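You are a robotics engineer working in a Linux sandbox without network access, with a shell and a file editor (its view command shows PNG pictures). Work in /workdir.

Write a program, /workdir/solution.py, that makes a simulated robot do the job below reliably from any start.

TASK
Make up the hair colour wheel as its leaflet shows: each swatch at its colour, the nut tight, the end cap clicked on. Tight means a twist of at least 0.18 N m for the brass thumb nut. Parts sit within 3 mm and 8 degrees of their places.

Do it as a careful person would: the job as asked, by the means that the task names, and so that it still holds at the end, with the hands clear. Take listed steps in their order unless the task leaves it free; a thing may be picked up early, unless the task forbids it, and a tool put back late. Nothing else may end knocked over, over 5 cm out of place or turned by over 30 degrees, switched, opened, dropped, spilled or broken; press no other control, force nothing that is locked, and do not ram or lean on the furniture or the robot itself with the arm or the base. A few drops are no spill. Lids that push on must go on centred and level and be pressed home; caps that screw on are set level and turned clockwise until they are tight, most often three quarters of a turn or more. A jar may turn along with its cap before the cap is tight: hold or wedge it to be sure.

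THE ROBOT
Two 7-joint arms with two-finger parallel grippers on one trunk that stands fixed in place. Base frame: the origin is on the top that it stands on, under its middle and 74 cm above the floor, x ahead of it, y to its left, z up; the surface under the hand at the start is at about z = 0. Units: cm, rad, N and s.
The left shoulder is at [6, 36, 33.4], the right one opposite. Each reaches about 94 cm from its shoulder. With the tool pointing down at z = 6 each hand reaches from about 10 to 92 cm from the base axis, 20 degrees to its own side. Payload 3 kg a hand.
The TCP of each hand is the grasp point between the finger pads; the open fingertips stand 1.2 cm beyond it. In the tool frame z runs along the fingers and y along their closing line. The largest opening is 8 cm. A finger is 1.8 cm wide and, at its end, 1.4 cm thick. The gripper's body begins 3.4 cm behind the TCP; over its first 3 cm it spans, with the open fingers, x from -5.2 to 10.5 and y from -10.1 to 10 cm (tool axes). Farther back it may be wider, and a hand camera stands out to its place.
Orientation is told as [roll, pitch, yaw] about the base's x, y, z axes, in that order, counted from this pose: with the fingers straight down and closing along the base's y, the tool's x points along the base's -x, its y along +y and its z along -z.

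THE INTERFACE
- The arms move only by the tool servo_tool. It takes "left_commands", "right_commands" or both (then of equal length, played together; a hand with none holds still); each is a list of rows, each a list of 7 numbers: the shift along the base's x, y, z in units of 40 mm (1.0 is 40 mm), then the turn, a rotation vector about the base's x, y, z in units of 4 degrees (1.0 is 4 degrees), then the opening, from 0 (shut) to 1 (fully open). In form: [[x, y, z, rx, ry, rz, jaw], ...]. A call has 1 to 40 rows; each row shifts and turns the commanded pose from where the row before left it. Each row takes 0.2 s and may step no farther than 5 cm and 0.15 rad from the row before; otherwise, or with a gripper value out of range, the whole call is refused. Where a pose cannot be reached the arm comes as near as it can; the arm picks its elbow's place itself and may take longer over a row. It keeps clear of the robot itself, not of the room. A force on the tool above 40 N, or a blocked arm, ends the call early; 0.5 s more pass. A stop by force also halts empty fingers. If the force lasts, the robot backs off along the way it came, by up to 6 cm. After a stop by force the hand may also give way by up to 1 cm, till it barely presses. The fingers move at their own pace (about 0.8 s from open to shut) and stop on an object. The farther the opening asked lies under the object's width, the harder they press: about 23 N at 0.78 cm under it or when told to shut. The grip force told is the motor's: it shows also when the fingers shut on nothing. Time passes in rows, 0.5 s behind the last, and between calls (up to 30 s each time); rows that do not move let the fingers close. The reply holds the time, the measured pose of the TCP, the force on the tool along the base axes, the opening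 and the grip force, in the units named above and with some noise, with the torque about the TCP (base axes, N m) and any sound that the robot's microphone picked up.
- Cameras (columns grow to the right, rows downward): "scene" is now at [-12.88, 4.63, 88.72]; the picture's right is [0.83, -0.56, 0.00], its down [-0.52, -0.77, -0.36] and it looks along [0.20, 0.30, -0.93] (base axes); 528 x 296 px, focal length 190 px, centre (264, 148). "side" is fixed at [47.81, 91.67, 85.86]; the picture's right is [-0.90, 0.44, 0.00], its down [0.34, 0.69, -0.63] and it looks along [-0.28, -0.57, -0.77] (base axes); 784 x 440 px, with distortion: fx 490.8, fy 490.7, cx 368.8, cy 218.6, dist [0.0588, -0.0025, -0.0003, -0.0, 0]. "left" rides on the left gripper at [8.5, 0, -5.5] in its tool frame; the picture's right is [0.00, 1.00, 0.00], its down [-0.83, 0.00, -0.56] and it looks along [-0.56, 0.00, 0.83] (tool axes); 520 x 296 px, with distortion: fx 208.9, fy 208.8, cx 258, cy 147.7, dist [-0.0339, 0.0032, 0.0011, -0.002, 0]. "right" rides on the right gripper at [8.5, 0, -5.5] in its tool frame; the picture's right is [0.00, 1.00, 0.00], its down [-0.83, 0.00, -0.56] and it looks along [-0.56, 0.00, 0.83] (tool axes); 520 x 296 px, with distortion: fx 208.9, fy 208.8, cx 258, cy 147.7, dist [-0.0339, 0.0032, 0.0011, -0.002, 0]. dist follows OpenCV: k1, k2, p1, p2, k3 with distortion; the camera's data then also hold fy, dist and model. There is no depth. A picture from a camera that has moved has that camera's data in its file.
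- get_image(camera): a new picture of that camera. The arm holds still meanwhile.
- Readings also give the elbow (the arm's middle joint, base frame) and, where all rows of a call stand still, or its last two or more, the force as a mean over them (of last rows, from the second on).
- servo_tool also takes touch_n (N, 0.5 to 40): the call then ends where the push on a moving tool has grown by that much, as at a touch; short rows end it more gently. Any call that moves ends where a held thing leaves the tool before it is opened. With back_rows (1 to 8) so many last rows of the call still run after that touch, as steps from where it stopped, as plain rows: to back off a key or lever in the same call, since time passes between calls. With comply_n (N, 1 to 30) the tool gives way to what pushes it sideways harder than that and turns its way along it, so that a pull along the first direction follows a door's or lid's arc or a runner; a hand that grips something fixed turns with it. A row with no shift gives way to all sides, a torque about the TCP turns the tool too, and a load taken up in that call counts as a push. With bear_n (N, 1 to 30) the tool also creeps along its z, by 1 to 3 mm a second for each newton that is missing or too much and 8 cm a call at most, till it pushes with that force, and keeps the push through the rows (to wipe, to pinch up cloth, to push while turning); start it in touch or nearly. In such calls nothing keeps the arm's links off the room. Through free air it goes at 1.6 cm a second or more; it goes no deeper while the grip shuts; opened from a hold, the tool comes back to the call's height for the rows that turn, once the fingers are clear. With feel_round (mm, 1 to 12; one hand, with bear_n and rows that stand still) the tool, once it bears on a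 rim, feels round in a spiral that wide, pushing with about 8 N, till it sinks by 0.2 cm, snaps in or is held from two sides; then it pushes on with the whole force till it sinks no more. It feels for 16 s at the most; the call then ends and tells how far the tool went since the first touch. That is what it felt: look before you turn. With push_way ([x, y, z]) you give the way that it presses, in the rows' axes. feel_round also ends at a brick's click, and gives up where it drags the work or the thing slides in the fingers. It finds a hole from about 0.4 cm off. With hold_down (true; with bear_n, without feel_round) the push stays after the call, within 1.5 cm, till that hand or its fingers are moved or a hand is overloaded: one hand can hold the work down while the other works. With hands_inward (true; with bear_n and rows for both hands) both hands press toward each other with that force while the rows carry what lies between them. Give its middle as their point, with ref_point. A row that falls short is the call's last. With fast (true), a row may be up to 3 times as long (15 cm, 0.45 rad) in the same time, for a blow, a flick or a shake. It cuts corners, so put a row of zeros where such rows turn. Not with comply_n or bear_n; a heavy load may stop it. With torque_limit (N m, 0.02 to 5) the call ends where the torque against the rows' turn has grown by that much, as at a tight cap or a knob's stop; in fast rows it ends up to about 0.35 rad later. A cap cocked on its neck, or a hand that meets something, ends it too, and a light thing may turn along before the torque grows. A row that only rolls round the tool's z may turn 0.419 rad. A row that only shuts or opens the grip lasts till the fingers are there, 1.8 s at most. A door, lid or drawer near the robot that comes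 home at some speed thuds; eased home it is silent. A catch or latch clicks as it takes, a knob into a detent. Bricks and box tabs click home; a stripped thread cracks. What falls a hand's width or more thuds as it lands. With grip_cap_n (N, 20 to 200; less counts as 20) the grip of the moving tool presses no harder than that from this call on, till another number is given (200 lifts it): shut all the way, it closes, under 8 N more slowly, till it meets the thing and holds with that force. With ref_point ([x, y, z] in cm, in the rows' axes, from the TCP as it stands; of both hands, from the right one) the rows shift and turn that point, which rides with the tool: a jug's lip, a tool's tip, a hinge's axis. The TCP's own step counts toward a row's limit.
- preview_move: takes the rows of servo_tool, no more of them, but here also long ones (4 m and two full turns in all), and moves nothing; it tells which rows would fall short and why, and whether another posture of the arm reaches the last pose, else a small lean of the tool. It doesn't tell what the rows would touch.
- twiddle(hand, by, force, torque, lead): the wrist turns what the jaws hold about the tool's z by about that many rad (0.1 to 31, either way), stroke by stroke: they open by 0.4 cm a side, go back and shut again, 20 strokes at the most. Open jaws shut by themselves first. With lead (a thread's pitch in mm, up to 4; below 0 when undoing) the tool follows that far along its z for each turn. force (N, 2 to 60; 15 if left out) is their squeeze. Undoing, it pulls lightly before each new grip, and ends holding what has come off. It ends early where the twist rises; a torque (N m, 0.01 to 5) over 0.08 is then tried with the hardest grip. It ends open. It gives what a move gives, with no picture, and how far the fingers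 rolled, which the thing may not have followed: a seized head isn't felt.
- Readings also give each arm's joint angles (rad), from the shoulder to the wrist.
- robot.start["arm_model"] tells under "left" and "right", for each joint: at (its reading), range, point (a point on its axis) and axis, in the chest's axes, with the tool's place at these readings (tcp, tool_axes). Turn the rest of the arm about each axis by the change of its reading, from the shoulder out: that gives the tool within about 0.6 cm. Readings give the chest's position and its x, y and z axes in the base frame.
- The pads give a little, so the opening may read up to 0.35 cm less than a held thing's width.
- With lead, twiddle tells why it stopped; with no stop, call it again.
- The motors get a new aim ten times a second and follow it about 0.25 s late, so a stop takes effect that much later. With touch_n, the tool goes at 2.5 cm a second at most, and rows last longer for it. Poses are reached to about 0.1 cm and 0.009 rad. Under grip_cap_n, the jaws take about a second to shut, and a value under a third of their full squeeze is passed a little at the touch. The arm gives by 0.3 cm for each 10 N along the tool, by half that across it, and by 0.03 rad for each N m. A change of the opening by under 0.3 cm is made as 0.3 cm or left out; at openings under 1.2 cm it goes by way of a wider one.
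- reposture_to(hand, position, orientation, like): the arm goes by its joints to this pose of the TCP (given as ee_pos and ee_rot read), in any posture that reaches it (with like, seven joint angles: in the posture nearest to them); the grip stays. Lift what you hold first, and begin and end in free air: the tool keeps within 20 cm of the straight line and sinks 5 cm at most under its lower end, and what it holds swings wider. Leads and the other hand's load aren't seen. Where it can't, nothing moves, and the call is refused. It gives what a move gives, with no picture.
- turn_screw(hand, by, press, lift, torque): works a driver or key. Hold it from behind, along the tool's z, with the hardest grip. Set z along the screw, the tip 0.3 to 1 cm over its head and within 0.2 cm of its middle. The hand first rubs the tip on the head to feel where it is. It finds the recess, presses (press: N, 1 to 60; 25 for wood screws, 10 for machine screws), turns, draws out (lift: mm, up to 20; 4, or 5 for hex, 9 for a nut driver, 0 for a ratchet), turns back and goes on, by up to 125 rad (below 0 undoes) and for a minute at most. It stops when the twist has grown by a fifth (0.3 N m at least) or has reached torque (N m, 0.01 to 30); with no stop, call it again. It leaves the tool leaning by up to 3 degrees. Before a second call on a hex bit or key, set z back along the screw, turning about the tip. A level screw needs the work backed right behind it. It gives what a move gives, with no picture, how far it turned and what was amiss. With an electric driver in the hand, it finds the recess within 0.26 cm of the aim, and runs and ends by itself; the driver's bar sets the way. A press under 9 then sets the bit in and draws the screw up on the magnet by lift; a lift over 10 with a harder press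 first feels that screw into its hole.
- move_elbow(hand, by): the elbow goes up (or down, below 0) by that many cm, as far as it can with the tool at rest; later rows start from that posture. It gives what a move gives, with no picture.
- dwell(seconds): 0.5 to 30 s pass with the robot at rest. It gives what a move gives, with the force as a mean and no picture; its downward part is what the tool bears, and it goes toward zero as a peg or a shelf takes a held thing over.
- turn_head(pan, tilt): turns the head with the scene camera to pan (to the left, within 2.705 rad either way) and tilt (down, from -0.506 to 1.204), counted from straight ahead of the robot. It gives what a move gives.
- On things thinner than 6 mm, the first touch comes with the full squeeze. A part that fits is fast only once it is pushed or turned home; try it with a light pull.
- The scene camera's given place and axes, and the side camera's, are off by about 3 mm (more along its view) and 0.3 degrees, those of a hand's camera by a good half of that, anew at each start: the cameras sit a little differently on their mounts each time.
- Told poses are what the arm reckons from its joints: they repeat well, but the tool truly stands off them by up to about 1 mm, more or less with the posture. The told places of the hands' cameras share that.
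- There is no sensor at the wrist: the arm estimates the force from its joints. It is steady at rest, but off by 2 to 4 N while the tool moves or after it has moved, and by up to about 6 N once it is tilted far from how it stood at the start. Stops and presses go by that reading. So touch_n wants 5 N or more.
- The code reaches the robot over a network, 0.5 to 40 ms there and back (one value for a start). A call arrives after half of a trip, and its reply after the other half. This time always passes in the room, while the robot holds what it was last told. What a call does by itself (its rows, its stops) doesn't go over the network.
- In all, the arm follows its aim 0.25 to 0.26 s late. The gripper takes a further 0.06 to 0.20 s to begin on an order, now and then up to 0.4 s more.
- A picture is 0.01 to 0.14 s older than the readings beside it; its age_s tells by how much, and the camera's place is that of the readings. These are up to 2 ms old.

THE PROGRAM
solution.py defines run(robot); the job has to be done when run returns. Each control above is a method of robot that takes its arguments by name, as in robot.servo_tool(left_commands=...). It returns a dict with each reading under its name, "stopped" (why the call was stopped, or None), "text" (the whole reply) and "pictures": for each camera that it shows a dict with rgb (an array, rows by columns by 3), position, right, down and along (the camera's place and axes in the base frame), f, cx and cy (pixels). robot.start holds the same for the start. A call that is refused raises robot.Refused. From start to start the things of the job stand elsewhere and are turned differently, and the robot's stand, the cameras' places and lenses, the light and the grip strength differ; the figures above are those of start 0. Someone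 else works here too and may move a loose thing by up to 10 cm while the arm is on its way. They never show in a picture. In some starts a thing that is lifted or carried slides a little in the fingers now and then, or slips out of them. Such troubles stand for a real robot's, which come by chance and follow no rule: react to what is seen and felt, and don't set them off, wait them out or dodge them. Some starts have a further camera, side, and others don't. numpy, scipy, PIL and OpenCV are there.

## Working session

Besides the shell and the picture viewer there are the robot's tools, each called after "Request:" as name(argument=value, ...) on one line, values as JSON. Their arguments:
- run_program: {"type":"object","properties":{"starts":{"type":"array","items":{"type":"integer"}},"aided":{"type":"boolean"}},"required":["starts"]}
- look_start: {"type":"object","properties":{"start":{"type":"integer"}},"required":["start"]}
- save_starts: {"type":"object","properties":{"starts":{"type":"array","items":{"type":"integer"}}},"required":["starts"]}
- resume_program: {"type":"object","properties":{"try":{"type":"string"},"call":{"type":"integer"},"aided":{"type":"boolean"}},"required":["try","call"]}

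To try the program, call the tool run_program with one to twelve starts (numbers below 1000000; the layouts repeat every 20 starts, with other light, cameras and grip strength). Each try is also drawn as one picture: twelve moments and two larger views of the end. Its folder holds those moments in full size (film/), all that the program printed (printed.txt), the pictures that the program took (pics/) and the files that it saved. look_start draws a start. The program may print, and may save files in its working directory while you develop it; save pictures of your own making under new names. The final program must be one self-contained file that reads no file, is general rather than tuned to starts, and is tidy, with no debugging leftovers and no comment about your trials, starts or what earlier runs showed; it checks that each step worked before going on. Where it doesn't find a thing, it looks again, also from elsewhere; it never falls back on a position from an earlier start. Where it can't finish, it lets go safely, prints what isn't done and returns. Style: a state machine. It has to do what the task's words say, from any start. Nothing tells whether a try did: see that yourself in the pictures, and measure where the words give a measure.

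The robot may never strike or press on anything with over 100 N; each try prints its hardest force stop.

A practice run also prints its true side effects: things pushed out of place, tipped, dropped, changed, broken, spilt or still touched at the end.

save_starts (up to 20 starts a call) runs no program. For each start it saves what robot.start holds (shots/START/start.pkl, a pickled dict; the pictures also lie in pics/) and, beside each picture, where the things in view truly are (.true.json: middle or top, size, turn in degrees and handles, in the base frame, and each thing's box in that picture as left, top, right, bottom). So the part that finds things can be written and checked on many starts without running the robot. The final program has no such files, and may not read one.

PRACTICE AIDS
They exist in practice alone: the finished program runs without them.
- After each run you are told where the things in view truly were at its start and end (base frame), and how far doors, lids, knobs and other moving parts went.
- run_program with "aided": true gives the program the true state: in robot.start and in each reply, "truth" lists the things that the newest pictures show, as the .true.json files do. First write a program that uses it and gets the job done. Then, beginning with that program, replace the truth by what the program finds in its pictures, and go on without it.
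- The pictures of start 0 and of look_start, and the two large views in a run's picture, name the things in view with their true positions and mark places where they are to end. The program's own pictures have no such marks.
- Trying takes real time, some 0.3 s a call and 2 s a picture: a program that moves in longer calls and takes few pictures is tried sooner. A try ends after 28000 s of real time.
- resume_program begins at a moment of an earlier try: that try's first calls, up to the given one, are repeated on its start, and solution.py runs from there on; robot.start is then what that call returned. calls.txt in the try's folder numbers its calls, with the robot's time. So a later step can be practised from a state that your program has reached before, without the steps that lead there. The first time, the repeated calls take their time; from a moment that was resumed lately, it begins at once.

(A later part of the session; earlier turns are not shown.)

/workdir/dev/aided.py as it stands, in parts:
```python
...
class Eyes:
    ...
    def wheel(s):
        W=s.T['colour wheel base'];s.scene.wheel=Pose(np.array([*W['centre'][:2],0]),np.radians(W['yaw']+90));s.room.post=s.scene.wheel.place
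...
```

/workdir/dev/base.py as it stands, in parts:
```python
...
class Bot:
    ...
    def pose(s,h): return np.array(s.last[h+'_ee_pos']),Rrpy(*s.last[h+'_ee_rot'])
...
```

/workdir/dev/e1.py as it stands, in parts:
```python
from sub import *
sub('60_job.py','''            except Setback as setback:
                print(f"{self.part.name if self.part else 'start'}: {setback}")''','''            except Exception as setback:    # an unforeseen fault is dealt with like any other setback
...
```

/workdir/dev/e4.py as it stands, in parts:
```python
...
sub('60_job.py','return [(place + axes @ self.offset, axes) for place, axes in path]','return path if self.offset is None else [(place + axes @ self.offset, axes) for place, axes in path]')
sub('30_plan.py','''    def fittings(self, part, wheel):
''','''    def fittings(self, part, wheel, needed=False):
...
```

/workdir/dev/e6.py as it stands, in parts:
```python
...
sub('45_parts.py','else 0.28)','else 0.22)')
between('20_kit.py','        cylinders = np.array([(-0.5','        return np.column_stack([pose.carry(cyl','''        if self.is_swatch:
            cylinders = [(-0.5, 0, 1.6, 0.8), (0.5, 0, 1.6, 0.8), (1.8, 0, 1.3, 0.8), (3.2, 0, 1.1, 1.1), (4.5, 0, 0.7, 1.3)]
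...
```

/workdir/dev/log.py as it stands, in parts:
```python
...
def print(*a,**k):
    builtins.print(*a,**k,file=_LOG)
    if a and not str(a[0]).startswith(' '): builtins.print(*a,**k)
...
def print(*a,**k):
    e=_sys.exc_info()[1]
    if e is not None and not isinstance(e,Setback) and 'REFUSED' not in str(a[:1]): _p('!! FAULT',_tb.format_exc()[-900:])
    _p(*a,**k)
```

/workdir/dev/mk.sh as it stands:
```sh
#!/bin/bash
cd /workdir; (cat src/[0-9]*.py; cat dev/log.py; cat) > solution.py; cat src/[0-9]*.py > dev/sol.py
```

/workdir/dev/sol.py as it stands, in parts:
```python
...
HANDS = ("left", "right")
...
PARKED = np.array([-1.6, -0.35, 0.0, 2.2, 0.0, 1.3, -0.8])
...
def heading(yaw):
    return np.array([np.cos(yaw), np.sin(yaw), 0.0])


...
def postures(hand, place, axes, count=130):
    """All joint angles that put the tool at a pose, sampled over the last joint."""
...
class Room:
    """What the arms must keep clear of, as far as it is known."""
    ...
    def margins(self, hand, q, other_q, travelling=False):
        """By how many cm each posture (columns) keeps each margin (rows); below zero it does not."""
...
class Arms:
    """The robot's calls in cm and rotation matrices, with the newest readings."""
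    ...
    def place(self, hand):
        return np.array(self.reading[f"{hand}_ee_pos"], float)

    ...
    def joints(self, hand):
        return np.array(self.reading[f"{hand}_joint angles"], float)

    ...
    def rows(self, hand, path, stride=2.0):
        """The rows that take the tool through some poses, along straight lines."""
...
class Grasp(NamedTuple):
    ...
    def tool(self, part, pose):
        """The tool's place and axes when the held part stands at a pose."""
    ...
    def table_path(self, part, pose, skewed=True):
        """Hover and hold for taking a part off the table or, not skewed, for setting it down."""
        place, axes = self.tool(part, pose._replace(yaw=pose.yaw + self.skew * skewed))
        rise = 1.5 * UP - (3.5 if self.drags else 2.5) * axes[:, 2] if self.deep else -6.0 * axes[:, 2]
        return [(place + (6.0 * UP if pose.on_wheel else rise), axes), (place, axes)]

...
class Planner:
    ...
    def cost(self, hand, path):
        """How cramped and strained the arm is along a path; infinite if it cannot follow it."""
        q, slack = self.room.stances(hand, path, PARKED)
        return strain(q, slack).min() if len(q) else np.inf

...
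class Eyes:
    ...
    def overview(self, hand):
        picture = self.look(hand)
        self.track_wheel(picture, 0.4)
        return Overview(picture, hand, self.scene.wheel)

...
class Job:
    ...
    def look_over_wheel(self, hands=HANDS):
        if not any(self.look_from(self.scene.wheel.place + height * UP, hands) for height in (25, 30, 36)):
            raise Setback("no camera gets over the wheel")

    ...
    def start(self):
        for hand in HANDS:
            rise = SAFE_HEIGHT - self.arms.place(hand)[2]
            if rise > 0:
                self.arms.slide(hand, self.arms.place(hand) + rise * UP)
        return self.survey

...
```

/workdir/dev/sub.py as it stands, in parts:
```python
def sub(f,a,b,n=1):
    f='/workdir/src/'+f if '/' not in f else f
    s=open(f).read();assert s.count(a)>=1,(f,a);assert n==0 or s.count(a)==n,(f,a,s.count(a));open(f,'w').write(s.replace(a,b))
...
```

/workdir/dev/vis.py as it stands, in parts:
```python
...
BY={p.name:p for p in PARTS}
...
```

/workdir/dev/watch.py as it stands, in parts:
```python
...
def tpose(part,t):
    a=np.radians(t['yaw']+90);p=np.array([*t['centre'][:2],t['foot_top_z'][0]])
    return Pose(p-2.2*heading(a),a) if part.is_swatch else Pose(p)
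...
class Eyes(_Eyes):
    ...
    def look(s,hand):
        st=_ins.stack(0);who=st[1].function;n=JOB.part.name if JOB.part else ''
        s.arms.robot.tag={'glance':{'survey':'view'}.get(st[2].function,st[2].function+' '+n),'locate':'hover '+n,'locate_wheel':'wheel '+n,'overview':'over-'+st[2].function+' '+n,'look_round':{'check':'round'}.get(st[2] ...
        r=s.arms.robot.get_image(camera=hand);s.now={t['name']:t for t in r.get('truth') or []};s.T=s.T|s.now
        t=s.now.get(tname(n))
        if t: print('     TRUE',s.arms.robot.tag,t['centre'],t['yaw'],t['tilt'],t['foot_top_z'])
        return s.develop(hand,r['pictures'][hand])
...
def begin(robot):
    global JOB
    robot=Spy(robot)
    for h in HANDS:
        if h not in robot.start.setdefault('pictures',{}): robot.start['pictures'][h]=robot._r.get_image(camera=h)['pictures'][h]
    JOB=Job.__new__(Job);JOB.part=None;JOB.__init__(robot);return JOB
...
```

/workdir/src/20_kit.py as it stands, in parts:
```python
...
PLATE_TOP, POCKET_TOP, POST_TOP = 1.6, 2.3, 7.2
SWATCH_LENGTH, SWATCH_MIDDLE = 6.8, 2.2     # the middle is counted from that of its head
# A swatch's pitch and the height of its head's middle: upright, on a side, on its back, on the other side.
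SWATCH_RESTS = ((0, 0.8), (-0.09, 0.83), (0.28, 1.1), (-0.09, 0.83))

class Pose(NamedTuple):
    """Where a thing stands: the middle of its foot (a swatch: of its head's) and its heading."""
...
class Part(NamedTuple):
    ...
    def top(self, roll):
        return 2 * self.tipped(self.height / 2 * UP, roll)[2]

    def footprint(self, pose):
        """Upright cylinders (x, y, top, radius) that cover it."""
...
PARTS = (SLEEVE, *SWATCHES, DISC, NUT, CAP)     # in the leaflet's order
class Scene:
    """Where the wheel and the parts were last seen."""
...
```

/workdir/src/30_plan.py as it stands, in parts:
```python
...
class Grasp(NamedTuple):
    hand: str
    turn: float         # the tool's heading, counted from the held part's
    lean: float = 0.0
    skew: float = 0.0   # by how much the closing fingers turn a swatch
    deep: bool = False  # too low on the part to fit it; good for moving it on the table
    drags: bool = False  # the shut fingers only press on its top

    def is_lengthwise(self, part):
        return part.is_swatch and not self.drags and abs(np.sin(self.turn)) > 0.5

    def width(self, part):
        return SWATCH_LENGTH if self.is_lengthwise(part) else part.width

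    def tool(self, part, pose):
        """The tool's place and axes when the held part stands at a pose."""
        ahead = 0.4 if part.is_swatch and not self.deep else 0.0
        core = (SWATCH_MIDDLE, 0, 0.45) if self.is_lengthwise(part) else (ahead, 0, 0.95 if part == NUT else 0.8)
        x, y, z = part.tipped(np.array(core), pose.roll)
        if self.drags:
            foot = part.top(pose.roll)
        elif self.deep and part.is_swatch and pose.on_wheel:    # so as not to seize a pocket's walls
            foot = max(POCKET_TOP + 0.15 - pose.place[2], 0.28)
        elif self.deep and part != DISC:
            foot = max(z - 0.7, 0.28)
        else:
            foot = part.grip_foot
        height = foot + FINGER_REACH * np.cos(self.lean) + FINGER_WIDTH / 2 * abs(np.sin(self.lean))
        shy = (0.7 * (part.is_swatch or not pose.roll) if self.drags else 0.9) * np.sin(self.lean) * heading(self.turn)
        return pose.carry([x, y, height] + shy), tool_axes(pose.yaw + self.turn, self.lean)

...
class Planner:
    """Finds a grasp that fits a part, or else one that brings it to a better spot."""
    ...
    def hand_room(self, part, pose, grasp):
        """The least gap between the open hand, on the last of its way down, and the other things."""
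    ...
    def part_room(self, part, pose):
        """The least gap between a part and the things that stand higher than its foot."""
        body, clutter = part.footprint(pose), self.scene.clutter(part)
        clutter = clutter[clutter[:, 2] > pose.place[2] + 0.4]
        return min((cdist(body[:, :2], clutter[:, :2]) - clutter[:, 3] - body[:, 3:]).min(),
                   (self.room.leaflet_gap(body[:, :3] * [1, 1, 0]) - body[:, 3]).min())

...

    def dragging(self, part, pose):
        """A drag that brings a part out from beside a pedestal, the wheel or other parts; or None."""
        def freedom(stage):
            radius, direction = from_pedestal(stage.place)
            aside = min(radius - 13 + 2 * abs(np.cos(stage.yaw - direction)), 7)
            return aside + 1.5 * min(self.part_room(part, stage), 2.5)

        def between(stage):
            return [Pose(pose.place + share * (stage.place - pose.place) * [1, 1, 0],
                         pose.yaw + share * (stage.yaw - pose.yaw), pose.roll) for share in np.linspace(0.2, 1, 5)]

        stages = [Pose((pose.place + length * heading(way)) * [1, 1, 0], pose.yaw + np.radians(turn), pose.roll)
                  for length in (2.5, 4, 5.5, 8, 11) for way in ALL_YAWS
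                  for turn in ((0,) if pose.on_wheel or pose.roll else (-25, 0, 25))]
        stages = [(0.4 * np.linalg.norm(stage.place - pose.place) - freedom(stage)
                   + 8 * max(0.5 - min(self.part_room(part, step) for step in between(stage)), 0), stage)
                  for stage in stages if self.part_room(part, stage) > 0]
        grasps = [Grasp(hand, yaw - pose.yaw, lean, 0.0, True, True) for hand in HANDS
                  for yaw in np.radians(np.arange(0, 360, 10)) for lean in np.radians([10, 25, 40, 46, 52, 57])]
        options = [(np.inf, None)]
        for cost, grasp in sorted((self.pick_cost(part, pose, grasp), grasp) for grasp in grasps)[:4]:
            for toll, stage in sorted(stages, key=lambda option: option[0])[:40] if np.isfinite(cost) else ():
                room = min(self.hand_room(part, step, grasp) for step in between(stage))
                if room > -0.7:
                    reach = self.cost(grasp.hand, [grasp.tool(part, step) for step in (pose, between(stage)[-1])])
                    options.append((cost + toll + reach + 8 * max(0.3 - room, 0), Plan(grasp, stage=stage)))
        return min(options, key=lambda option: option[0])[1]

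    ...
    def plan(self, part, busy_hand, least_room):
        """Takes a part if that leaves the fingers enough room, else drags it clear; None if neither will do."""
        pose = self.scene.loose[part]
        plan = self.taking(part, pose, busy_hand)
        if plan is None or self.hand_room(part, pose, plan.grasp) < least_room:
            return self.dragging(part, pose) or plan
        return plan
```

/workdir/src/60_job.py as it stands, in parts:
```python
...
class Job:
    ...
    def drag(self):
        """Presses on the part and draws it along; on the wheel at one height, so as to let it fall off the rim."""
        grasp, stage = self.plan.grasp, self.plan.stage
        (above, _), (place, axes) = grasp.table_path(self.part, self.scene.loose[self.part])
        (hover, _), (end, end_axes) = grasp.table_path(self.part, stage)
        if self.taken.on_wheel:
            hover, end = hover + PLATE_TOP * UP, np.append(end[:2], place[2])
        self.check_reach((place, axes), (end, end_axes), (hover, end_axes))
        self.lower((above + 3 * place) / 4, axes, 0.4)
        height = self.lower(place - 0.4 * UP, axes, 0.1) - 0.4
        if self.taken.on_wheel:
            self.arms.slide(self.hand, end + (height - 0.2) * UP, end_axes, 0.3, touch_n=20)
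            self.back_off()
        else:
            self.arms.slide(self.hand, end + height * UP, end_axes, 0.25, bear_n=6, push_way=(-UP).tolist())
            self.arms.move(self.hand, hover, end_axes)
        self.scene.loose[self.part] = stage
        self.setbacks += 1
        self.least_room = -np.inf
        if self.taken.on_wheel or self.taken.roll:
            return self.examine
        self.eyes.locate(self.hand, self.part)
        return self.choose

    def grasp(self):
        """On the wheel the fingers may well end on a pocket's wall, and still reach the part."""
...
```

View /workdir/a.png

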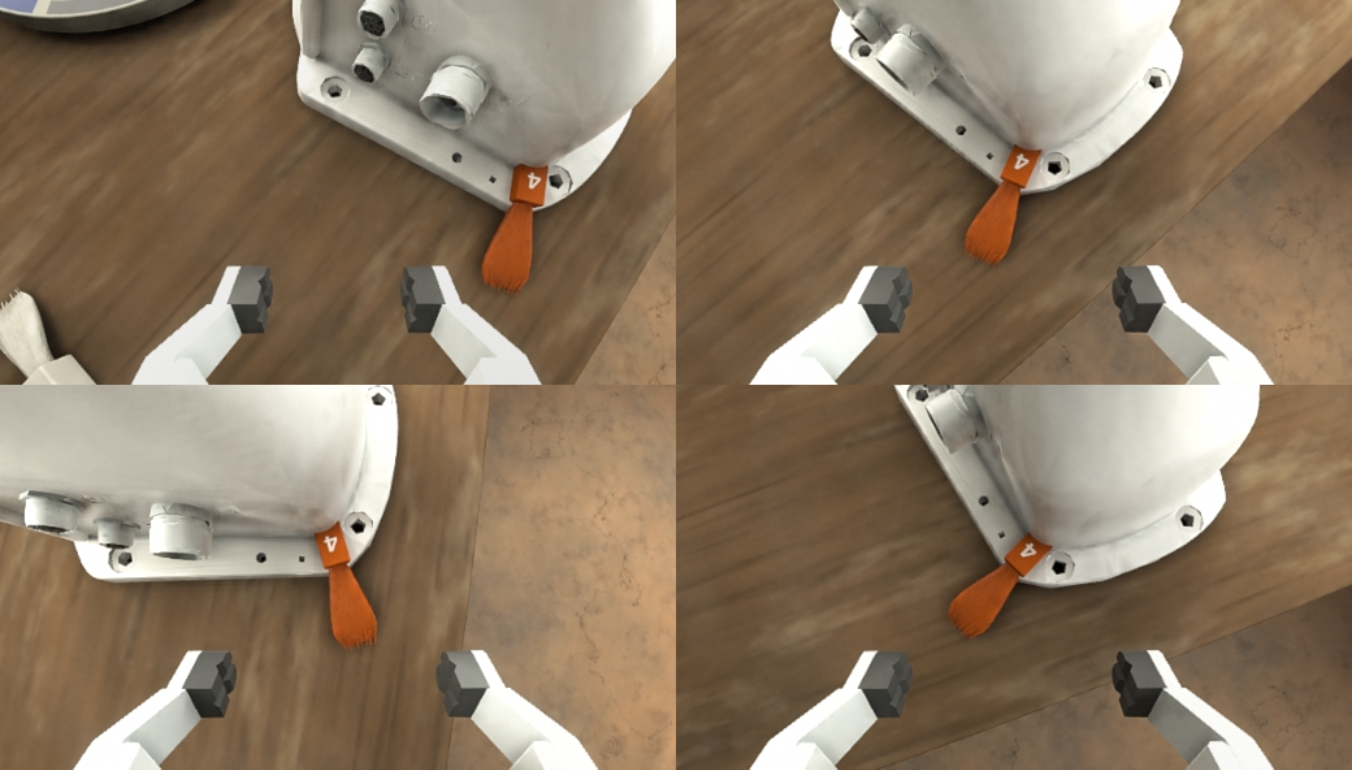

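```bash
cd /workdir/dev; python - <<'E'
from sub import *
sub('20_kit.py','''SWATCH_LENGTH, SWATCH_MIDDLE = 6.8, 2.2     # the middle is counted from that of its head
''','''SWATCH_LENGTH, SWATCH_MIDDLE = 6.8, 2.2     # the middle is counted from that of its head
HAIR_MIDDLE, HAIR_TOP = 3.2, 1.0
''')
sub('30_plan.py','''    drags: bool = False  # the shut fingers only press on its top
''','''    drags: bool = False     # the shut fingers only press on its top
    by_hair: bool = False   # and that on a swatch's hair, for want of room at its head
''')
sub('30_plan.py','''        ahead = 0.4 if part.is_swatch and not self.deep else 0.0
''','''        ahead = HAIR_MIDDLE if self.by_hair else 0.4 if part.is_swatch and not self.deep else 0.0
''')
sub('30_plan.py','''            foot = part.top(pose.roll)
''','''            foot = HAIR_TOP if self.by_hair else part.top(pose.roll)
''')
sub('30_plan.py','''    def dragging(self, part, pose):
''','''    def dragging(self, part, pose, by_hair=False):
''')
sub('30_plan.py','''            return aside + 1.5 * min(self.part_room(part, stage), 2.5)
''','''            off_edge = min(part.footprint(stage)[:, 0].min(), 0)    # the table ends a little behind the robot
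            return aside + 2 * off_edge + 1.5 * min(self.part_room(part, stage), 2.5)
''')
sub('30_plan.py','''lean, 0.0, True, True) for hand in HANDS
''','''lean, 0.0, True, True, by_hair) for hand in HANDS
''')
sub('30_plan.py','''        if plan is None or self.hand_room(part, pose, plan.grasp) < least_room:
            return self.dragging(part, pose) or plan
        return plan''','''        if plan is None or self.hand_room(part, pose, plan.grasp) < least_room:
            plan = self.dragging(part, pose) or plan
        if plan is None and part.is_swatch and not pose.roll:
            plan = self.dragging(part, pose, by_hair=True)
        return plan''')
sub('60_job.py','''        if self.taken.on_wheel or self.taken.roll:
            return self.examine
''','''        if self.taken.on_wheel or self.taken.roll or grasp.by_hair:
            return self.examine
''')
E
./mk.sh < watch.py
cat > t8.py <<'E'
from vis import *
import time
def world():
    room,sc=Room(),Scene();sc.wheel=Pose(np.array([28.8,41.6,0]),np.radians(-2));room.post=sc.wheel.place
    a=np.radians(1);room.leaflet=Pose(np.array([53.3,47.8,0])-9.65*heading(a),a)
    T=dict(gold=(8.2,10.7,-62),white=(7,64.6,-90),grey=(5.2,20.8,-95),blue=(17.4,65.6,-96),green=(33.9,69.1,-150),purple=(31.6,20.5,-38),disc=(35.5,-1,0),nut=(14.9,.2,0),cap=(33,75.7,0),orange=(-7.5,43.4,26))
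    sc.loose={BY[n]:tpose(BY[n],dict(centre=[x,y,0],yaw=w,foot_top_z=[0])) for n,(x,y,w) in T.items()};sc.fitted=list(PARTS[:4])
    return room,sc,Planner(room,sc)
if __name__=='__main__':
    room,sc,pl=world();p=BY['orange']
    for i in range(4):
        t=time.time();P=pl.plan(p,'left',0. if i==0 else -np.inf);print(sc.loose[p],P,time.time()-t)
        if P is None or not P.grasp.drags: break
        sc.loose[p]=P.stage
E
timeout 300 python t8.py; cat x3.py; grep -n -E ' 29[0-9]\.' ../runs/054_start222/calls.txt | head -20
```

```text
Pose(place=array([-6.536, 41.423,  0.   ]), yaw=np.float64(2.0245819323134224), roll=0) None 1.0788376331329346
def run(robot):
    robot.start.update({k:v for k,v in robot.servo_tool(left_commands=[[0,0,0,0,0,0,1]]).items() if k!='pictures'});J=begin(robot);J.hand='left';J.scene.wheel=Pose(np.array([31,-14.5,0]),0.0);J.room.post=J.scene.wheel.place
    a=np.radians(-1);J.room.leaflet=Pose(np.array([59.3,-5.5,0])-9.65*heading(a),a)
    T=dict(blue=(25.5,6.4,-49),green=(42.9,14.7,-115),purple=(42.1,-32.4,13),disc=(45.2,-56.4,0),nut=(12.4,-54.8,0),cap=(26.3,13.3,0))
    B={p.name:p for p in PARTS}
    J.scene.loose={B[n]:tpose(B[n],dict(centre=[x,y,0],yaw=w,foot_top_z=[0])) for n,(x,y,w) in T.items()}
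    J.part=B['grey'];J.scene.fitted=list(PARTS[:7]);J.taken=Pose(np.array([12.,-22,0]))
    J.arms.set_jaw('left',8);J.eyes.look('left');J.eyes.before=J.eyes.overview('left');J.setbacks=1
    J.start=J.search;tick=J.tick_off
    def stop(): tick();return None
    J.tick_off=stop;J.run()
160:160 290.4 s reposture_to
161:161 291.6 s reposture_to
162:162 291.6 s get_image
163:163 293.1 s reposture_to
164:164 294.3 s reposture_to
165:165 294.3 s get_image
166:166 296.0 s preview_move
167:167 296.7 s servo_tool
168:168 298.6 s reposture_to
```

```bash
cd /workdir/dev; cat > t9.py <<'E'
from t8 import *
room,sc,pl=world();p=BY['orange'];q=sc.loose[p]
G=[Grasp(h,y-q.yaw,l,0.,True,True,True) for h in ['left'] for y in np.radians(np.arange(0,360,10)) for l in np.radians([10,25,40,46,52,57])]
for g in G:
    r,c=pl.hand_room(p,q,g),pl.cost(g.hand,g.table_path(p,q))
    if np.isfinite(c) or (np.isfinite(r) and 240<np.degrees(g.turn+q.yaw)<330): print(g.hand,round(np.degrees(g.turn+q.yaw)),round(np.degrees(g.lean)),round(r,2),round(c,2))
g=Grasp('left',np.radians(-70)-q.yaw,.8,0.,True,True,True)
pl_,ax=g.tool(p,q);print(pl_)
Q=postures('left',pl_,ax);M=room.margins('left',Q,PARKED);i=M.min(0).argmax();print(Q[i],M[:,i])
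E
timeout 300 python t9.py
```

```text
[-7.767 43.827  2.482]
[ 1.359  1.021  0.368  2.867 -2.759 -0.031 -3.07 ] [-3.468 -8.461 21.627 24.72   1.207  6.346 33.89   2.393  2.585]
```

```bash
cd /workdir/dev; cat > x4.py <<'E'
def run(robot):
    robot.start.update({k:v for k,v in robot.servo_tool(left_commands=[[0,0,0,0,0,0,0]]).items() if k!='pictures'})
    room=Room();A=Arms(robot,room);A.jaw['left']=0;p=PARTS[4];q=Pose(np.array([-6.536,41.423,0]),2.0246)
    room.post=np.array([28.8,41.6,0]);room.leaflet=Pose(np.array([43.65,47.6,0]),0.02)
    print(A.place('left'),A.joints('left'))
    for al in (3.2,4.0):
      globals()['HAIR_MIDDLE']=al
      for y in (20,0,-20,-40,-60,-80):
        s=''
        for l in (10,25,40,52):
            g=Grasp('left',np.radians(y)-q.yaw,np.radians(l),0.,True,True,True);path=g.table_path(p,q)
            t=robot.preview_move(left_commands=A.rows('left',path,1.0))['text']
            Q=postures('left',*path[1]);M=room.margins('left',Q,PARKED);m=M[:,M.min(0).argmax()]
            s+=f' | {l} '+('no' if 'fall short' in t else 'OK')+f' {m[0]:.1f} {m[1]:.1f}'
            if 'fall short' in t and l==40 and y in(-20,-60): print(t[:420])
        print(al,y,s)
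E
cat watch.py x4.py | ./mk.sh
```

```text
(no output)
```

Request:
resume_program(try="054_start222", call=165)

```text
start 222: the program crashed; ended at 292 s after 7 calls; force stops 0; side effects: none; picture: runs/055_start222/film.png
truly, at the start (base frame, cm): colour wheel base middle [25.8, 40.8, 3.6], turned -95.0 degrees; black hair swatch middle [19.7, 22.1, 0.8], turned -130.0 degrees; brown hair swatch middle [21.1, 60.4, 0.8], turned 99.0 degrees; red hair swatch middle [30.5, 12.9, 0.8], turned -102.0 degrees; orange hair swatch middle [-3.0, 50.9, 0.8], turned 81.0 degrees; gold hair swatch middle [8.2, 10.7, 0.8], turned -62.0 degrees; white hair swatch middle [7.0, 64.6, 0.8], turned -90.0 degrees; grey hair swatch middle [5.2, 20.8, 0.8], turned -95.0 degrees; blue hair swatch middle [17.4, 65.6, 0.8], turned -96.0 degrees; green hair swatch middle [33.9, 69.1, 0.8], turned -150.0 degrees; purple hair swatch middle [31.6, 20.5, 0.8], turned -38.0 degrees; spacer sleeve middle [28.3, 85.8, 0.8], turned -125.0 degrees; clamp disc middle [35.5, -1.0, 0.8], turned 134.0 degrees; brass thumb nut middle [14.9, 0.2, 0.7], turned -178.0 degrees; pink end cap middle [33.0, 75.7, 0.9], turned -2.0 degrees; wheel leaflet middle [53.3, 47.8, 13.3], turned -89.0 degrees
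truly, at the end (base frame, cm): colour wheel base middle [28.8, 41.6, 3.6], turned -92.0 degrees; black hair swatch middle [36.4, 41.3, 2.4], turned -93.0 degrees; brown hair swatch middle [34.8, 36.9, 2.4], turned -128.0 degrees; red hair swatch middle [30.9, 34.1, 2.4], turned -164.0 degrees; orange hair swatch middle [-3.0, 50.9, 0.8], turned 81.0 degrees; gold hair swatch middle [8.2, 10.7, 0.8], turned -62.0 degrees; white hair swatch middle [7.0, 64.6, 0.8], turned -90.0 degrees; grey hair swatch middle [5.2, 20.8, 0.8], turned -95.0 degrees; blue hair swatch middle [17.4, 65.6, 0.8], turned -96.0 degrees; green hair swatch middle [33.9, 69.1, 0.8], turned -150.0 degrees; purple hair swatch middle [39.1, 15.7, 0.8], turned 8.0 degrees; spacer sleeve middle [28.8, 41.6, 2.4], turned -103.0 degrees; clamp disc middle [35.5, -1.0, 0.8], turned 134.0 degrees; brass thumb nut middle [14.9, 0.2, 0.7], turned -178.0 degrees; pink end cap middle [33.0, 75.7, 0.9], turned -2.0 degrees; thumb handle middle [16.2, -78.9, 0.8], turned 0.0 degrees
[-11.59  44.18   6.  ] [-2.126  0.122 -0.569  2.871  0.154  0.873 -0.063]
3.2 20  | 10 no -1.1 -6.6 | 25 no -2.5 -6.9 | 40 no -2.9 -7.2 | 52 no -1.9 -7.3
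Traceback (most recent call last):
  File "solution.py", line 2081, in run
    Q=postures('left',*path[1]);M=room.margins('left',Q,PARKED);m=M[:,M.min(0).argmax()]
                                                                      ~~~~~~~~~~~~~~~^^
ValueError: attempt to get argmax of an empty sequence
```

```bash
cd /workdir/dev; python - <<'E'
s=open('x4.py').read()
s=s.replace("Q=postures('left',*path[1]);M=room.margins('left',Q,PARKED);m=M[:,M.min(0).argmax()]","Q=postures('left',*path[1]);M=room.margins('left',Q,PARKED) if len(Q) else np.full((2,1),-99.);m=M[:,M.min(0).argmax()]")
s=s.replace("if 'fall short' in t and l==40 and y in(-20,-60): print(t[:420])","if 'fall short' in t and l==40 and y in(0,-40,-80) and al>3.5: print(t[:520])")
open('x4.py','w').write(s)
E
cat watch.py x4.py | ./mk.sh
```

```text
(no output)
```

Request:
resume_program(try="054_start222", call=165)

```text
start 222: the program ran to its end; ended at 293 s after 49 calls; force stops 0; side effects: none; picture: runs/056_start222/film.png
truly, at the start (base frame, cm): colour wheel base middle [25.8, 40.8, 3.6], turned -95.0 degrees; black hair swatch middle [19.7, 22.1, 0.8], turned -130.0 degrees; brown hair swatch middle [21.1, 60.4, 0.8], turned 99.0 degrees; red hair swatch middle [30.5, 12.9, 0.8], turned -102.0 degrees; orange hair swatch middle [-3.0, 50.9, 0.8], turned 81.0 degrees; gold hair swatch middle [8.2, 10.7, 0.8], turned -62.0 degrees; white hair swatch middle [7.0, 64.6, 0.8], turned -90.0 degrees; grey hair swatch middle [5.2, 20.8, 0.8], turned -95.0 degrees; blue hair swatch middle [17.4, 65.6, 0.8], turned -96.0 degrees; green hair swatch middle [33.9, 69.1, 0.8], turned -150.0 degrees; purple hair swatch middle [31.6, 20.5, 0.8], turned -38.0 degrees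; spacer sleeve middle [28.3, 85.8, 0.8], turned -125.0 degrees; clamp disc middle [35.5, -1.0, 0.8], turned 134.0 degrees; brass thumb nut middle [14.9, 0.2, 0.7], turned -178.0 degrees; pink end cap middle [33.0, 75.7, 0.9], turned -2.0 degrees; wheel leaflet middle [53.3, 47.8, 13.3], turned -89.0 degrees
truly, at the end (base frame, cm): colour wheel base middle [28.8, 41.6, 3.6], turned -92.0 degrees; black hair swatch middle [36.4, 41.3, 2.4], turned -93.0 degrees; brown hair swatch middle [34.8, 36.9, 2.4], turned -128.0 degrees; red hair swatch middle [30.9, 34.1, 2.4], turned -164.0 degrees; orange hair swatch middle [-3.0, 50.9, 0.8], turned 81.0 degrees; gold hair swatch middle [8.2, 10.7, 0.8], turned -62.0 degrees; white hair swatch middle [7.0, 64.6, 0.8], turned -90.0 degrees; grey hair swatch middle [5.2, 20.8, 0.8], turned -95.0 degrees; blue hair swatch middle [17.4, 65.6, 0.8], turned -96.0 degrees; green hair swatch middle [33.9, 69.1, 0.8], turned -150.0 degrees; purple hair swatch middle [39.1, 15.7, 0.8], turned 8.0 degrees; spacer sleeve middle [28.8, 41.6, 2.4], turned -103.0 degrees; clamp disc middle [35.5, -1.0, 0.8], turned 134.0 degrees; brass thumb nut middle [14.9, 0.2, 0.7], turned -178.0 degrees; pink end cap middle [33.0, 75.7, 0.9], turned -2.0 degrees; thumb handle middle [16.2, -78.9, 0.8], turned 0.0 degrees
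[-11.6   44.19   6.  ] [-2.126  0.122 -0.569  2.871  0.154  0.873 -0.063]
3.2 20  | 10 no -1.1 -6.6 | 25 no -2.5 -6.9 | 40 no -2.9 -7.2 | 52 no -1.9 -7.3
3.2 0  | 10 no -2.9 -5.5 | 25 no -99.0 -99.0 | 40 no -5.0 -7.8 | 52 no -4.2 -8.8
3.2 -20  | 10 no -3.4 -3.7 | 25 no -99.0 -99.0 | 40 no -99.0 -99.0 | 52 no -9.5 -9.5
3.2 -40  | 10 no -3.6 -4.7 | 25 no -99.0 -99.0 | 40 no -99.0 -99.0 | 52 no -9.8 -10.7
3.2 -60  | 10 no -3.4 -5.1 | 25 no -99.0 -99.0 | 40 no -5.0 -8.6 | 52 no -4.6 -10.1
3.2 -80  | 10 no -0.3 -4.5 | 25 no -2.5 -6.0 | 40 no -3.1 -7.1 | 52 no -2.1 -7.5
4.0 20  | 10 no 0.1 -6.4 | 25 no -1.9 -6.7 | 40 no -2.3 -6.9 | 52 no -1.3 -7.1
left hand would fall short: row 10, 11, 12, 13, 14, 15, 16, 17, 18, 19, 20 (row 10: joint 4 at its end (1 is at the shoulder); short by 0.3 cm and 0.14 rad; no clear posture reaches the last pose from here)
4.0 0  | 10 no -2.8 -5.2 | 25 no -4.7 -6.4 | 40 no -4.2 -7.7 | 52 no -6.1 -8.7
4.0 -20  | 10 no -1.3 -3.2 | 25 no -99.0 -99.0 | 40 no -99.0 -99.0 | 52 no -9.0 -9.0
left hand would fall short: row 4, 5, 6, 7, 8, 9, 10, 11, 12, 13, 14, 15, 16, 17, 18, 19, 20 (row 4: the arm would meet the robot's body; short by 0.2 cm and 0.07 rad; no clear posture reaches the last pose from here)
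4.0 -40  | 10 no -2.9 -4.1 | 25 no -99.0 -99.0 | 40 no -99.0 -99.0 | 52 no -10.0 -10.7
4.0 -60  | 10 no -3.3 -4.5 | 25 no -99.0 -99.0 | 40 no -4.8 -7.9 | 52 no -4.8 -9.6
left hand would fall short: row 5, 6, 7, 8, 9, 10, 11, 12, 13, 14, 15, 16, 17, 18 (row 5: the arm would meet the robot's body; short by 0.2 cm and 0.087 rad; no clear posture reaches the last pose from here)
4.0 -80  | 10 no 0.4 -4.0 | 25 no -3.2 -5.5 | 40 no -2.7 -6.6 | 52 no -1.9 -7.3
```

```bash
cd /workdir/dev; cat > t9.py <<'E'
from t8 import *
import sol
room,sc,pl=world();p=BY['orange'];q=sc.loose[p]
R=[]
for al in (3.2,4.0):
  sol.HAIR_MIDDLE=al
  for y in range(0,360,10):
    for l in (-30,-20,-10,0,10,25,40,52):
      g=Grasp('left',np.radians(y)-q.yaw,np.radians(l),0.,True,True,True);Q=postures('left',*g.tool(p,q))
      if len(Q):
        M=room.margins('left',Q,PARKED);i=M.min(0).argmax();R.append((M.min(0)[i].round(1),al,y,l,M[:,i].round(1),Q[i].round(1),pl.hand_room(p,q,g)))
for r in sorted(R,key=lambda r:-r[0])[:14]: print(*r)
E
timeout 300 python t9.py
```

```text
0.4 4.0 120 52 [ 5.6  0.4 40.2 31.6  6.   3.3 18.  10.8  9.4] [-0.8 -1.2 -2.   2.7 -1.2  1.7  0.7] 11.195960198569644
0.3 4.0 120 40 [ 2.5  0.3 50.6 31.7  9.   9.2 19.9 27.8  3.8] [-0.2 -0.3 -2.4  2.9 -0.7  0.8  0.3] 11.41235011896444
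0.2 4.0 130 52 [ 6.7  0.2 54.8 32.6  6.   3.3 21.9 33.5  3.8] [-2.7  0.4  0.2  2.8 -0.3  1.   0.1] 11.545898324578815
0.2 4.0 300 -30 [ 0.5  0.2 51.6 31.6 10.9  3.8 18.8 29.7  0.6] [ 0.1 -0.2 -2.7  3.  -0.6  0.5 -3. ] 11.684899074073094
0.1 4.0 110 52 [ 6.1  0.1 51.6 30.7  6.   3.3 22.5 29.5  7.1] [-0.1 -0.5 -2.4  2.8 -0.8  1.1  0.3] 11.502364534506546
-0.0 4.0 110 40 [ 1.3 -0.  50.6 30.8  9.   9.2 19.9 28.2  3.6] [-0.2 -0.3 -2.4  2.9 -0.8  0.9  0.3] 11.83955627670569
0.0 4.0 130 40 [ 4.5  0.  61.9 32.6  9.   9.2 22.3 40.8  4.2] [-1.1  0.6 -1.   2.9  0.7  0.9 -0.7] 11.61726036827299
-0.0 4.0 310 -30 [ 2.8 -0.  52.1 32.4 10.9  3.8 18.9 30.4  0.5] [ 0.2 -0.2 -2.8  3.  -0.4  0.5 -3. ] 11.722907957582548
-0.1 4.0 290 -30 [ 8.  -0.1 60.5 30.9  6.6  3.8 24.3 38.8  0.7] [-2.4  0.6  0.2  2.5  2.7 -0.5  0.2] 12.247317452843458
-0.2 4.0 140 52 [ 6.7 -0.2 47.8 33.7  6.   3.3 21.2 21.4  8. ] [-0.4 -0.6 -2.3  2.7 -0.6  1.1  0.4] 12.293025099757976
-0.3 4.0 100 52 [ 3.8 -0.3 43.9 29.9  6.   3.3 17.3 15.6  8.1] [ 2.5  1.1  1.1  2.7 -1.3  1.8  0.6] 12.41099260620229
-0.3 4.0 140 40 [ 1.3 -0.3 36.  33.5  9.   9.2 22.1  9.4  5.7] [-0.9 -0.9 -2.   2.8 -1.1  1.2  0.7] 12.338080811040895
-0.4 3.2 120 52 [ 6.  -0.4 52.8 31.4  6.   3.3 21.8 31.3  6.3] [ 0.1 -0.4 -2.6  2.8 -0.6  1.   0.2] -inf
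-0.4 4.0 100 40 [ 5.3 -0.4 56.8 30.2  9.   9.2 19.1 36.   1.6] [-1.5  0.3 -0.7  3.  -0.3  0.6 -0.2] 12.827781500758848
```

```bash
cd /workdir/dev; sed -i 's/for al in (3.2,4.0)/for al in (0.,1.6,3.2,4.0)/; s/for y in (20,0,-20,-40,-60,-80)/for y in (80,100,120,140,160)/; s/l==40 and y in(0,-40,-80) and al>3.5/l==40 and y==120/' x4.py; cat watch.py x4.py | ./mk.sh
```

```text
(no output)
```

Request:
resume_program(try="054_start222", call=165)

```text
start 222: the program ran to its end; ended at 293 s after 81 calls; force stops 0; side effects: none; picture: runs/057_start222/film.png
truly, at the start (base frame, cm): colour wheel base middle [25.8, 40.8, 3.6], turned -95.0 degrees; black hair swatch middle [19.7, 22.1, 0.8], turned -130.0 degrees; brown hair swatch middle [21.1, 60.4, 0.8], turned 99.0 degrees; red hair swatch middle [30.5, 12.9, 0.8], turned -102.0 degrees; orange hair swatch middle [-3.0, 50.9, 0.8], turned 81.0 degrees; gold hair swatch middle [8.2, 10.7, 0.8], turned -62.0 degrees; white hair swatch middle [7.0, 64.6, 0.8], turned -90.0 degrees; grey hair swatch middle [5.2, 20.8, 0.8], turned -95.0 degrees; blue hair swatch middle [17.4, 65.6, 0.8], turned -96.0 degrees; green hair swatch middle [33.9, 69.1, 0.8], turned -150.0 degrees; purple hair swatch middle [31.6, 20.5, 0.8], turned -38.0 degrees; spacer sleeve middle [28.3, 85.8, 0.8], turned -125.0 degrees; clamp disc middle [35.5, -1.0, 0.8], turned 134.0 degrees; brass thumb nut middle [14.9, 0.2, 0.7], turned -178.0 degrees; pink end cap middle [33.0, 75.7, 0.9], turned -2.0 degrees; wheel leaflet middle [53.3, 47.8, 13.3], turned -89.0 degrees
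truly, at the end (base frame, cm): colour wheel base middle [28.8, 41.6, 3.6], turned -92.0 degrees; black hair swatch middle [36.4, 41.3, 2.4], turned -93.0 degrees; brown hair swatch middle [34.8, 36.9, 2.4], turned -128.0 degrees; red hair swatch middle [30.9, 34.1, 2.4], turned -164.0 degrees; orange hair swatch middle [-3.0, 50.9, 0.8], turned 81.0 degrees; gold hair swatch middle [8.2, 10.7, 0.8], turned -62.0 degrees; white hair swatch middle [7.0, 64.6, 0.8], turned -90.0 degrees; grey hair swatch middle [5.2, 20.8, 0.8], turned -95.0 degrees; blue hair swatch middle [17.4, 65.6, 0.8], turned -96.0 degrees; green hair swatch middle [33.9, 69.1, 0.8], turned -150.0 degrees; purple hair swatch middle [39.1, 15.7, 0.8], turned 8.0 degrees; spacer sleeve middle [28.8, 41.6, 2.4], turned -103.0 degrees; clamp disc middle [35.5, -1.0, 0.8], turned 134.0 degrees; brass thumb nut middle [14.9, 0.2, 0.7], turned -178.0 degrees; pink end cap middle [33.0, 75.7, 0.9], turned -2.0 degrees; thumb handle middle [16.2, -78.9, 0.8], turned 0.0 degrees
[-11.6   44.19   6.  ] [-2.126  0.122 -0.569  2.871  0.154  0.873 -0.063]
0.0 80  | 10 no -2.0 -5.4 | 25 no -1.5 -5.2 | 40 no 1.9 -5.0 | 52 no 3.2 -5.0
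0.0 100  | 10 no -1.5 -4.7 | 25 no -0.1 -4.5 | 40 no -3.6 -4.3 | 52 no 3.6 -4.2
left hand would fall short: row 6, 7, 8, 9, 10, 11 (row 6: the arm would meet the robot's body; short by 0.6 cm and 0.122 rad; no clear posture reaches the last pose from here)
0.0 120  | 10 no 0.4 -4.2 | 25 no 0.5 -3.8 | 40 no 1.8 -3.7 | 52 no 3.0 -3.6
0.0 140  | 10 no -1.2 -4.4 | 25 no -0.6 -4.2 | 40 no -1.6 -4.0 | 52 no 3.5 -3.9
0.0 160  | 10 no -1.7 -5.0 | 25 no -0.9 -4.9 | 40 no 1.3 -4.7 | 52 no 3.5 -4.6
1.6 80  | 10 no -0.7 -4.0 | 25 no 1.2 -3.6 | 40 no 3.3 -3.5 | 52 no 0.1 -3.4
1.6 100  | 10 no 1.6 -3.7 | 25 no 2.8 -2.9 | 40 no -2.5 -2.8 | 52 no 4.8 -2.7
left hand would fall short: row 9, 10, 11 (row 9: the arm would meet the robot's body; short by 1.0 cm and 0.0 rad; no clear posture reaches the last pose from here; it does with the tool turned by [-0.454, 0.07, -0.244] rad about the base axes)
1.6 120  | 10 no 0.9 -4.2 | 25 no 1.3 -2.2 | 40 no -0.6 -2.1 | 52 no 4.8 -2.0
1.6 140  | 10 no -0.6 -3.9 | 25 no 0.4 -2.7 | 40 no -0.5 -2.6 | 52 no 4.7 -2.5
1.6 160  | 10 no -0.8 -3.7 | 25 no 0.2 -3.4 | 40 no 1.5 -3.3 | 52 no 4.7 -3.2
3.2 80  | 10 no 0.7 -2.4 | 25 no 2.6 -2.0 | 40 no 0.3 -1.9 | 52 no 0.5 -1.8
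3.2 100  | 10 no 3.1 -3.4 | 25 no 3.7 -1.3 | 40 OK -0.9 -1.2 | 52 OK 6.1 -1.1
3.2 120  | 10 no 1.6 -4.1 | 25 no 2.3 -1.5 | 40 OK -0.1 -0.5 | 52 OK 6.0 -0.4
3.2 140  | 10 no 0.3 -3.6 | 25 no 1.5 -1.2 | 40 OK 0.7 -1.1 | 52 OK 5.8 -1.0
3.2 160  | 10 no 0.4 -2.3 | 25 no 1.5 -1.9 | 40 OK 0.7 -1.8 | 52 OK 5.7 -1.7
4.0 80  | 10 no 1.4 -1.7 | 25 no 1.0 -1.2 | 40 no 5.0 -1.1 | 52 OK 6.6 -1.0
4.0 100  | 10 no 3.8 -3.2 | 25 no 2.7 -0.8 | 40 OK 5.3 -0.4 | 52 OK 3.8 -0.3
4.0 120  | 10 no 2.0 -3.9 | 25 no 2.8 -1.1 | 40 OK 0.9 0.3 | 52 OK 6.7 0.4
4.0 140  | 10 no 0.8 -3.3 | 25 no 2.1 -0.9 | 40 OK 4.4 -0.3 | 52 OK 6.5 -0.2
4.0 160  | 10 no 1.0 -1.8 | 25 no 2.2 -1.1 | 40 OK 4.1 -1.0 | 52 OK 6.7 -0.9
```

```bash
cd /workdir/dev; python - <<'E'
from sub import *
sub('20_kit.py','''HAIR_MIDDLE, HAIR_TOP = 3.2, 1.0
''','''HAIR_SPOT, HAIR_TOP = 3.9, 0.8              # where a finger can press on its hair, counted likewise
''')
sub('30_plan.py','HAIR_MIDDLE','HAIR_SPOT')
E
./mk.sh < watch.py; timeout 300 python t8.py
cat > x5.py <<'E'
def run(robot):
    robot.start.update({k:v for k,v in robot.servo_tool(left_commands=[[0,0,0,0,0,0,1]]).items() if k!='pictures'});J=begin(robot);J.hand='left'
    J.scene.wheel=Pose(np.array([28.8,41.6,0]),np.radians(-2));J.room.post=J.scene.wheel.place
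    a=np.radians(1);J.room.leaflet=Pose(np.array([53.3,47.8,0])-9.65*heading(a),a)
    T=dict(gold=(8.2,10.7,-62),white=(7,64.6,-90),grey=(5.2,20.8,-95),blue=(17.4,65.6,-96),green=(33.9,69.1,-150),purple=(39.1,15.7,8),disc=(35.5,-1,0),nut=(14.9,.2,0),cap=(33,75.7,0),orange=(-3,50.9,81))
    B={p.name:p for p in PARTS}
    J.scene.loose={B[n]:tpose(B[n],dict(centre=[x,y,0],yaw=w,foot_top_z=[0])) for n,(x,y,w) in T.items()}
    J.part=B['orange'];J.scene.fitted=list(PARTS[:4]);J.taken=None
    J.eyes.look('left');J.look_over_wheel();J.eyes.before=J.eyes.overview(J.hand);J.setbacks=1
    J.plan=J.planner.dragging(J.part,J.scene.loose[J.part],True);print(J.plan)
    J.start=J.approach;tick=J.tick_off
    def stop(): tick();return None
    J.tick_off=stop;J.run()
E
cat watch.py x5.py | ./mk.sh
```

```text
Pose(place=array([-6.536, 41.423,  0.   ]), yaw=np.float64(2.0245819323134224), roll=0) Plan(grasp=Grasp(hand='left', turn=np.float64(0.06981317007977283), lean=np.float64(0.9075712110370514), skew=0.0, deep=True, drags=True, by_hair=True), spin=0.0, stage=Pose(place=array([-1.036, 50.949,  0.   ]), yaw=np.float64(1.58824961931484), roll=0), release=None) 2.546926259994507
Pose(place=array([-1.036, 50.949,  0.   ]), yaw=np.float64(1.58824961931484), roll=0) Plan(grasp=Grasp(hand='left', turn=np.float64(3.141592653589793), lean=np.float64(-0.2617993877991494), skew=np.float64(0.0), deep=True, drags=False, by_hair=False), spin=0.0, stage=Pose(place=array([29. , 62.6,  0. ]), yaw=np.float64(0.6981317007977318), roll=0), release=None) 1.155897617340088
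```

Request:
resume_program(try="054_start222", call=165, aided=true)

```text
start 222: the program ran to its end; ended at 438 s after 91 calls; force stops 1, the hardest at 40 N; side effects: none; picture: runs/058_start222/film.png
truly, at the start (base frame, cm): colour wheel base middle [25.8, 40.8, 3.6], turned -95.0 degrees; black hair swatch middle [19.7, 22.1, 0.8], turned -130.0 degrees; brown hair swatch middle [21.1, 60.4, 0.8], turned 99.0 degrees; red hair swatch middle [30.5, 12.9, 0.8], turned -102.0 degrees; orange hair swatch middle [-3.0, 50.9, 0.8], turned 81.0 degrees; gold hair swatch middle [8.2, 10.7, 0.8], turned -62.0 degrees; white hair swatch middle [7.0, 64.6, 0.8], turned -90.0 degrees; grey hair swatch middle [5.2, 20.8, 0.8], turned -95.0 degrees; blue hair swatch middle [17.4, 65.6, 0.8], turned -96.0 degrees; green hair swatch middle [33.9, 69.1, 0.8], turned -150.0 degrees; purple hair swatch middle [31.6, 20.5, 0.8], turned -38.0 degrees; spacer sleeve middle [28.3, 85.8, 0.8], turned -125.0 degrees; clamp disc middle [35.5, -1.0, 0.8], turned 134.0 degrees; brass thumb nut middle [14.9, 0.2, 0.7], turned -178.0 degrees; pink end cap middle [33.0, 75.7, 0.9], turned -2.0 degrees; wheel leaflet middle [53.3, 47.8, 13.3], turned -89.0 degrees
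truly, at the end (base frame, cm): colour wheel base middle [28.8, 41.6, 3.6], turned -92.0 degrees; black hair swatch middle [36.4, 41.3, 2.4], turned -93.0 degrees; brown hair swatch middle [34.8, 36.9, 2.4], turned -128.0 degrees; red hair swatch middle [30.9, 34.1, 2.4], turned -164.0 degrees; orange hair swatch middle [26.1, 34.4, 2.4], turned 160.0 degrees; gold hair swatch middle [8.2, 10.7, 0.8], turned -62.0 degrees; white hair swatch middle [7.0, 64.6, 0.8], turned -90.0 degrees; grey hair swatch middle [5.2, 20.8, 0.8], turned -95.0 degrees; blue hair swatch middle [17.4, 65.6, 0.8], turned -96.0 degrees; green hair swatch middle [33.9, 69.1, 0.8], turned -150.0 degrees; purple hair swatch middle [39.1, 15.7, 0.8], turned 8.0 degrees; spacer sleeve middle [28.8, 41.6, 2.4], turned -103.0 degrees; clamp disc middle [35.5, -1.0, 0.8], turned 134.0 degrees; brass thumb nut middle [14.9, 0.2, 0.7], turned -178.0 degrees; pink end cap middle [33.0, 75.7, 0.9], turned -2.0 degrees; thumb handle middle [16.2, -78.9, 0.8], turned 0.0 degrees
Plan(grasp=Grasp(hand='left', turn=np.float64(-0.8901179185171082), lean=np.float64(0.8028514559173916), skew=0.0, deep=True, drags=True, by_hair=True), spin=0.0, stage=Pose(place=array([ 5.30126989, 55.69814505,  0.        ]), yaw=np.float64(2.9845130209103035), roll=0), release=None)
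!! see 23 orange n3 r1 [-0.4 51.   0. ] f0.19 e4.1,0.2 t1 WRONG
orange: it is not where it seemed to be
Not done: gold, white, grey, blue, green, purple, disc, nut, cap
```

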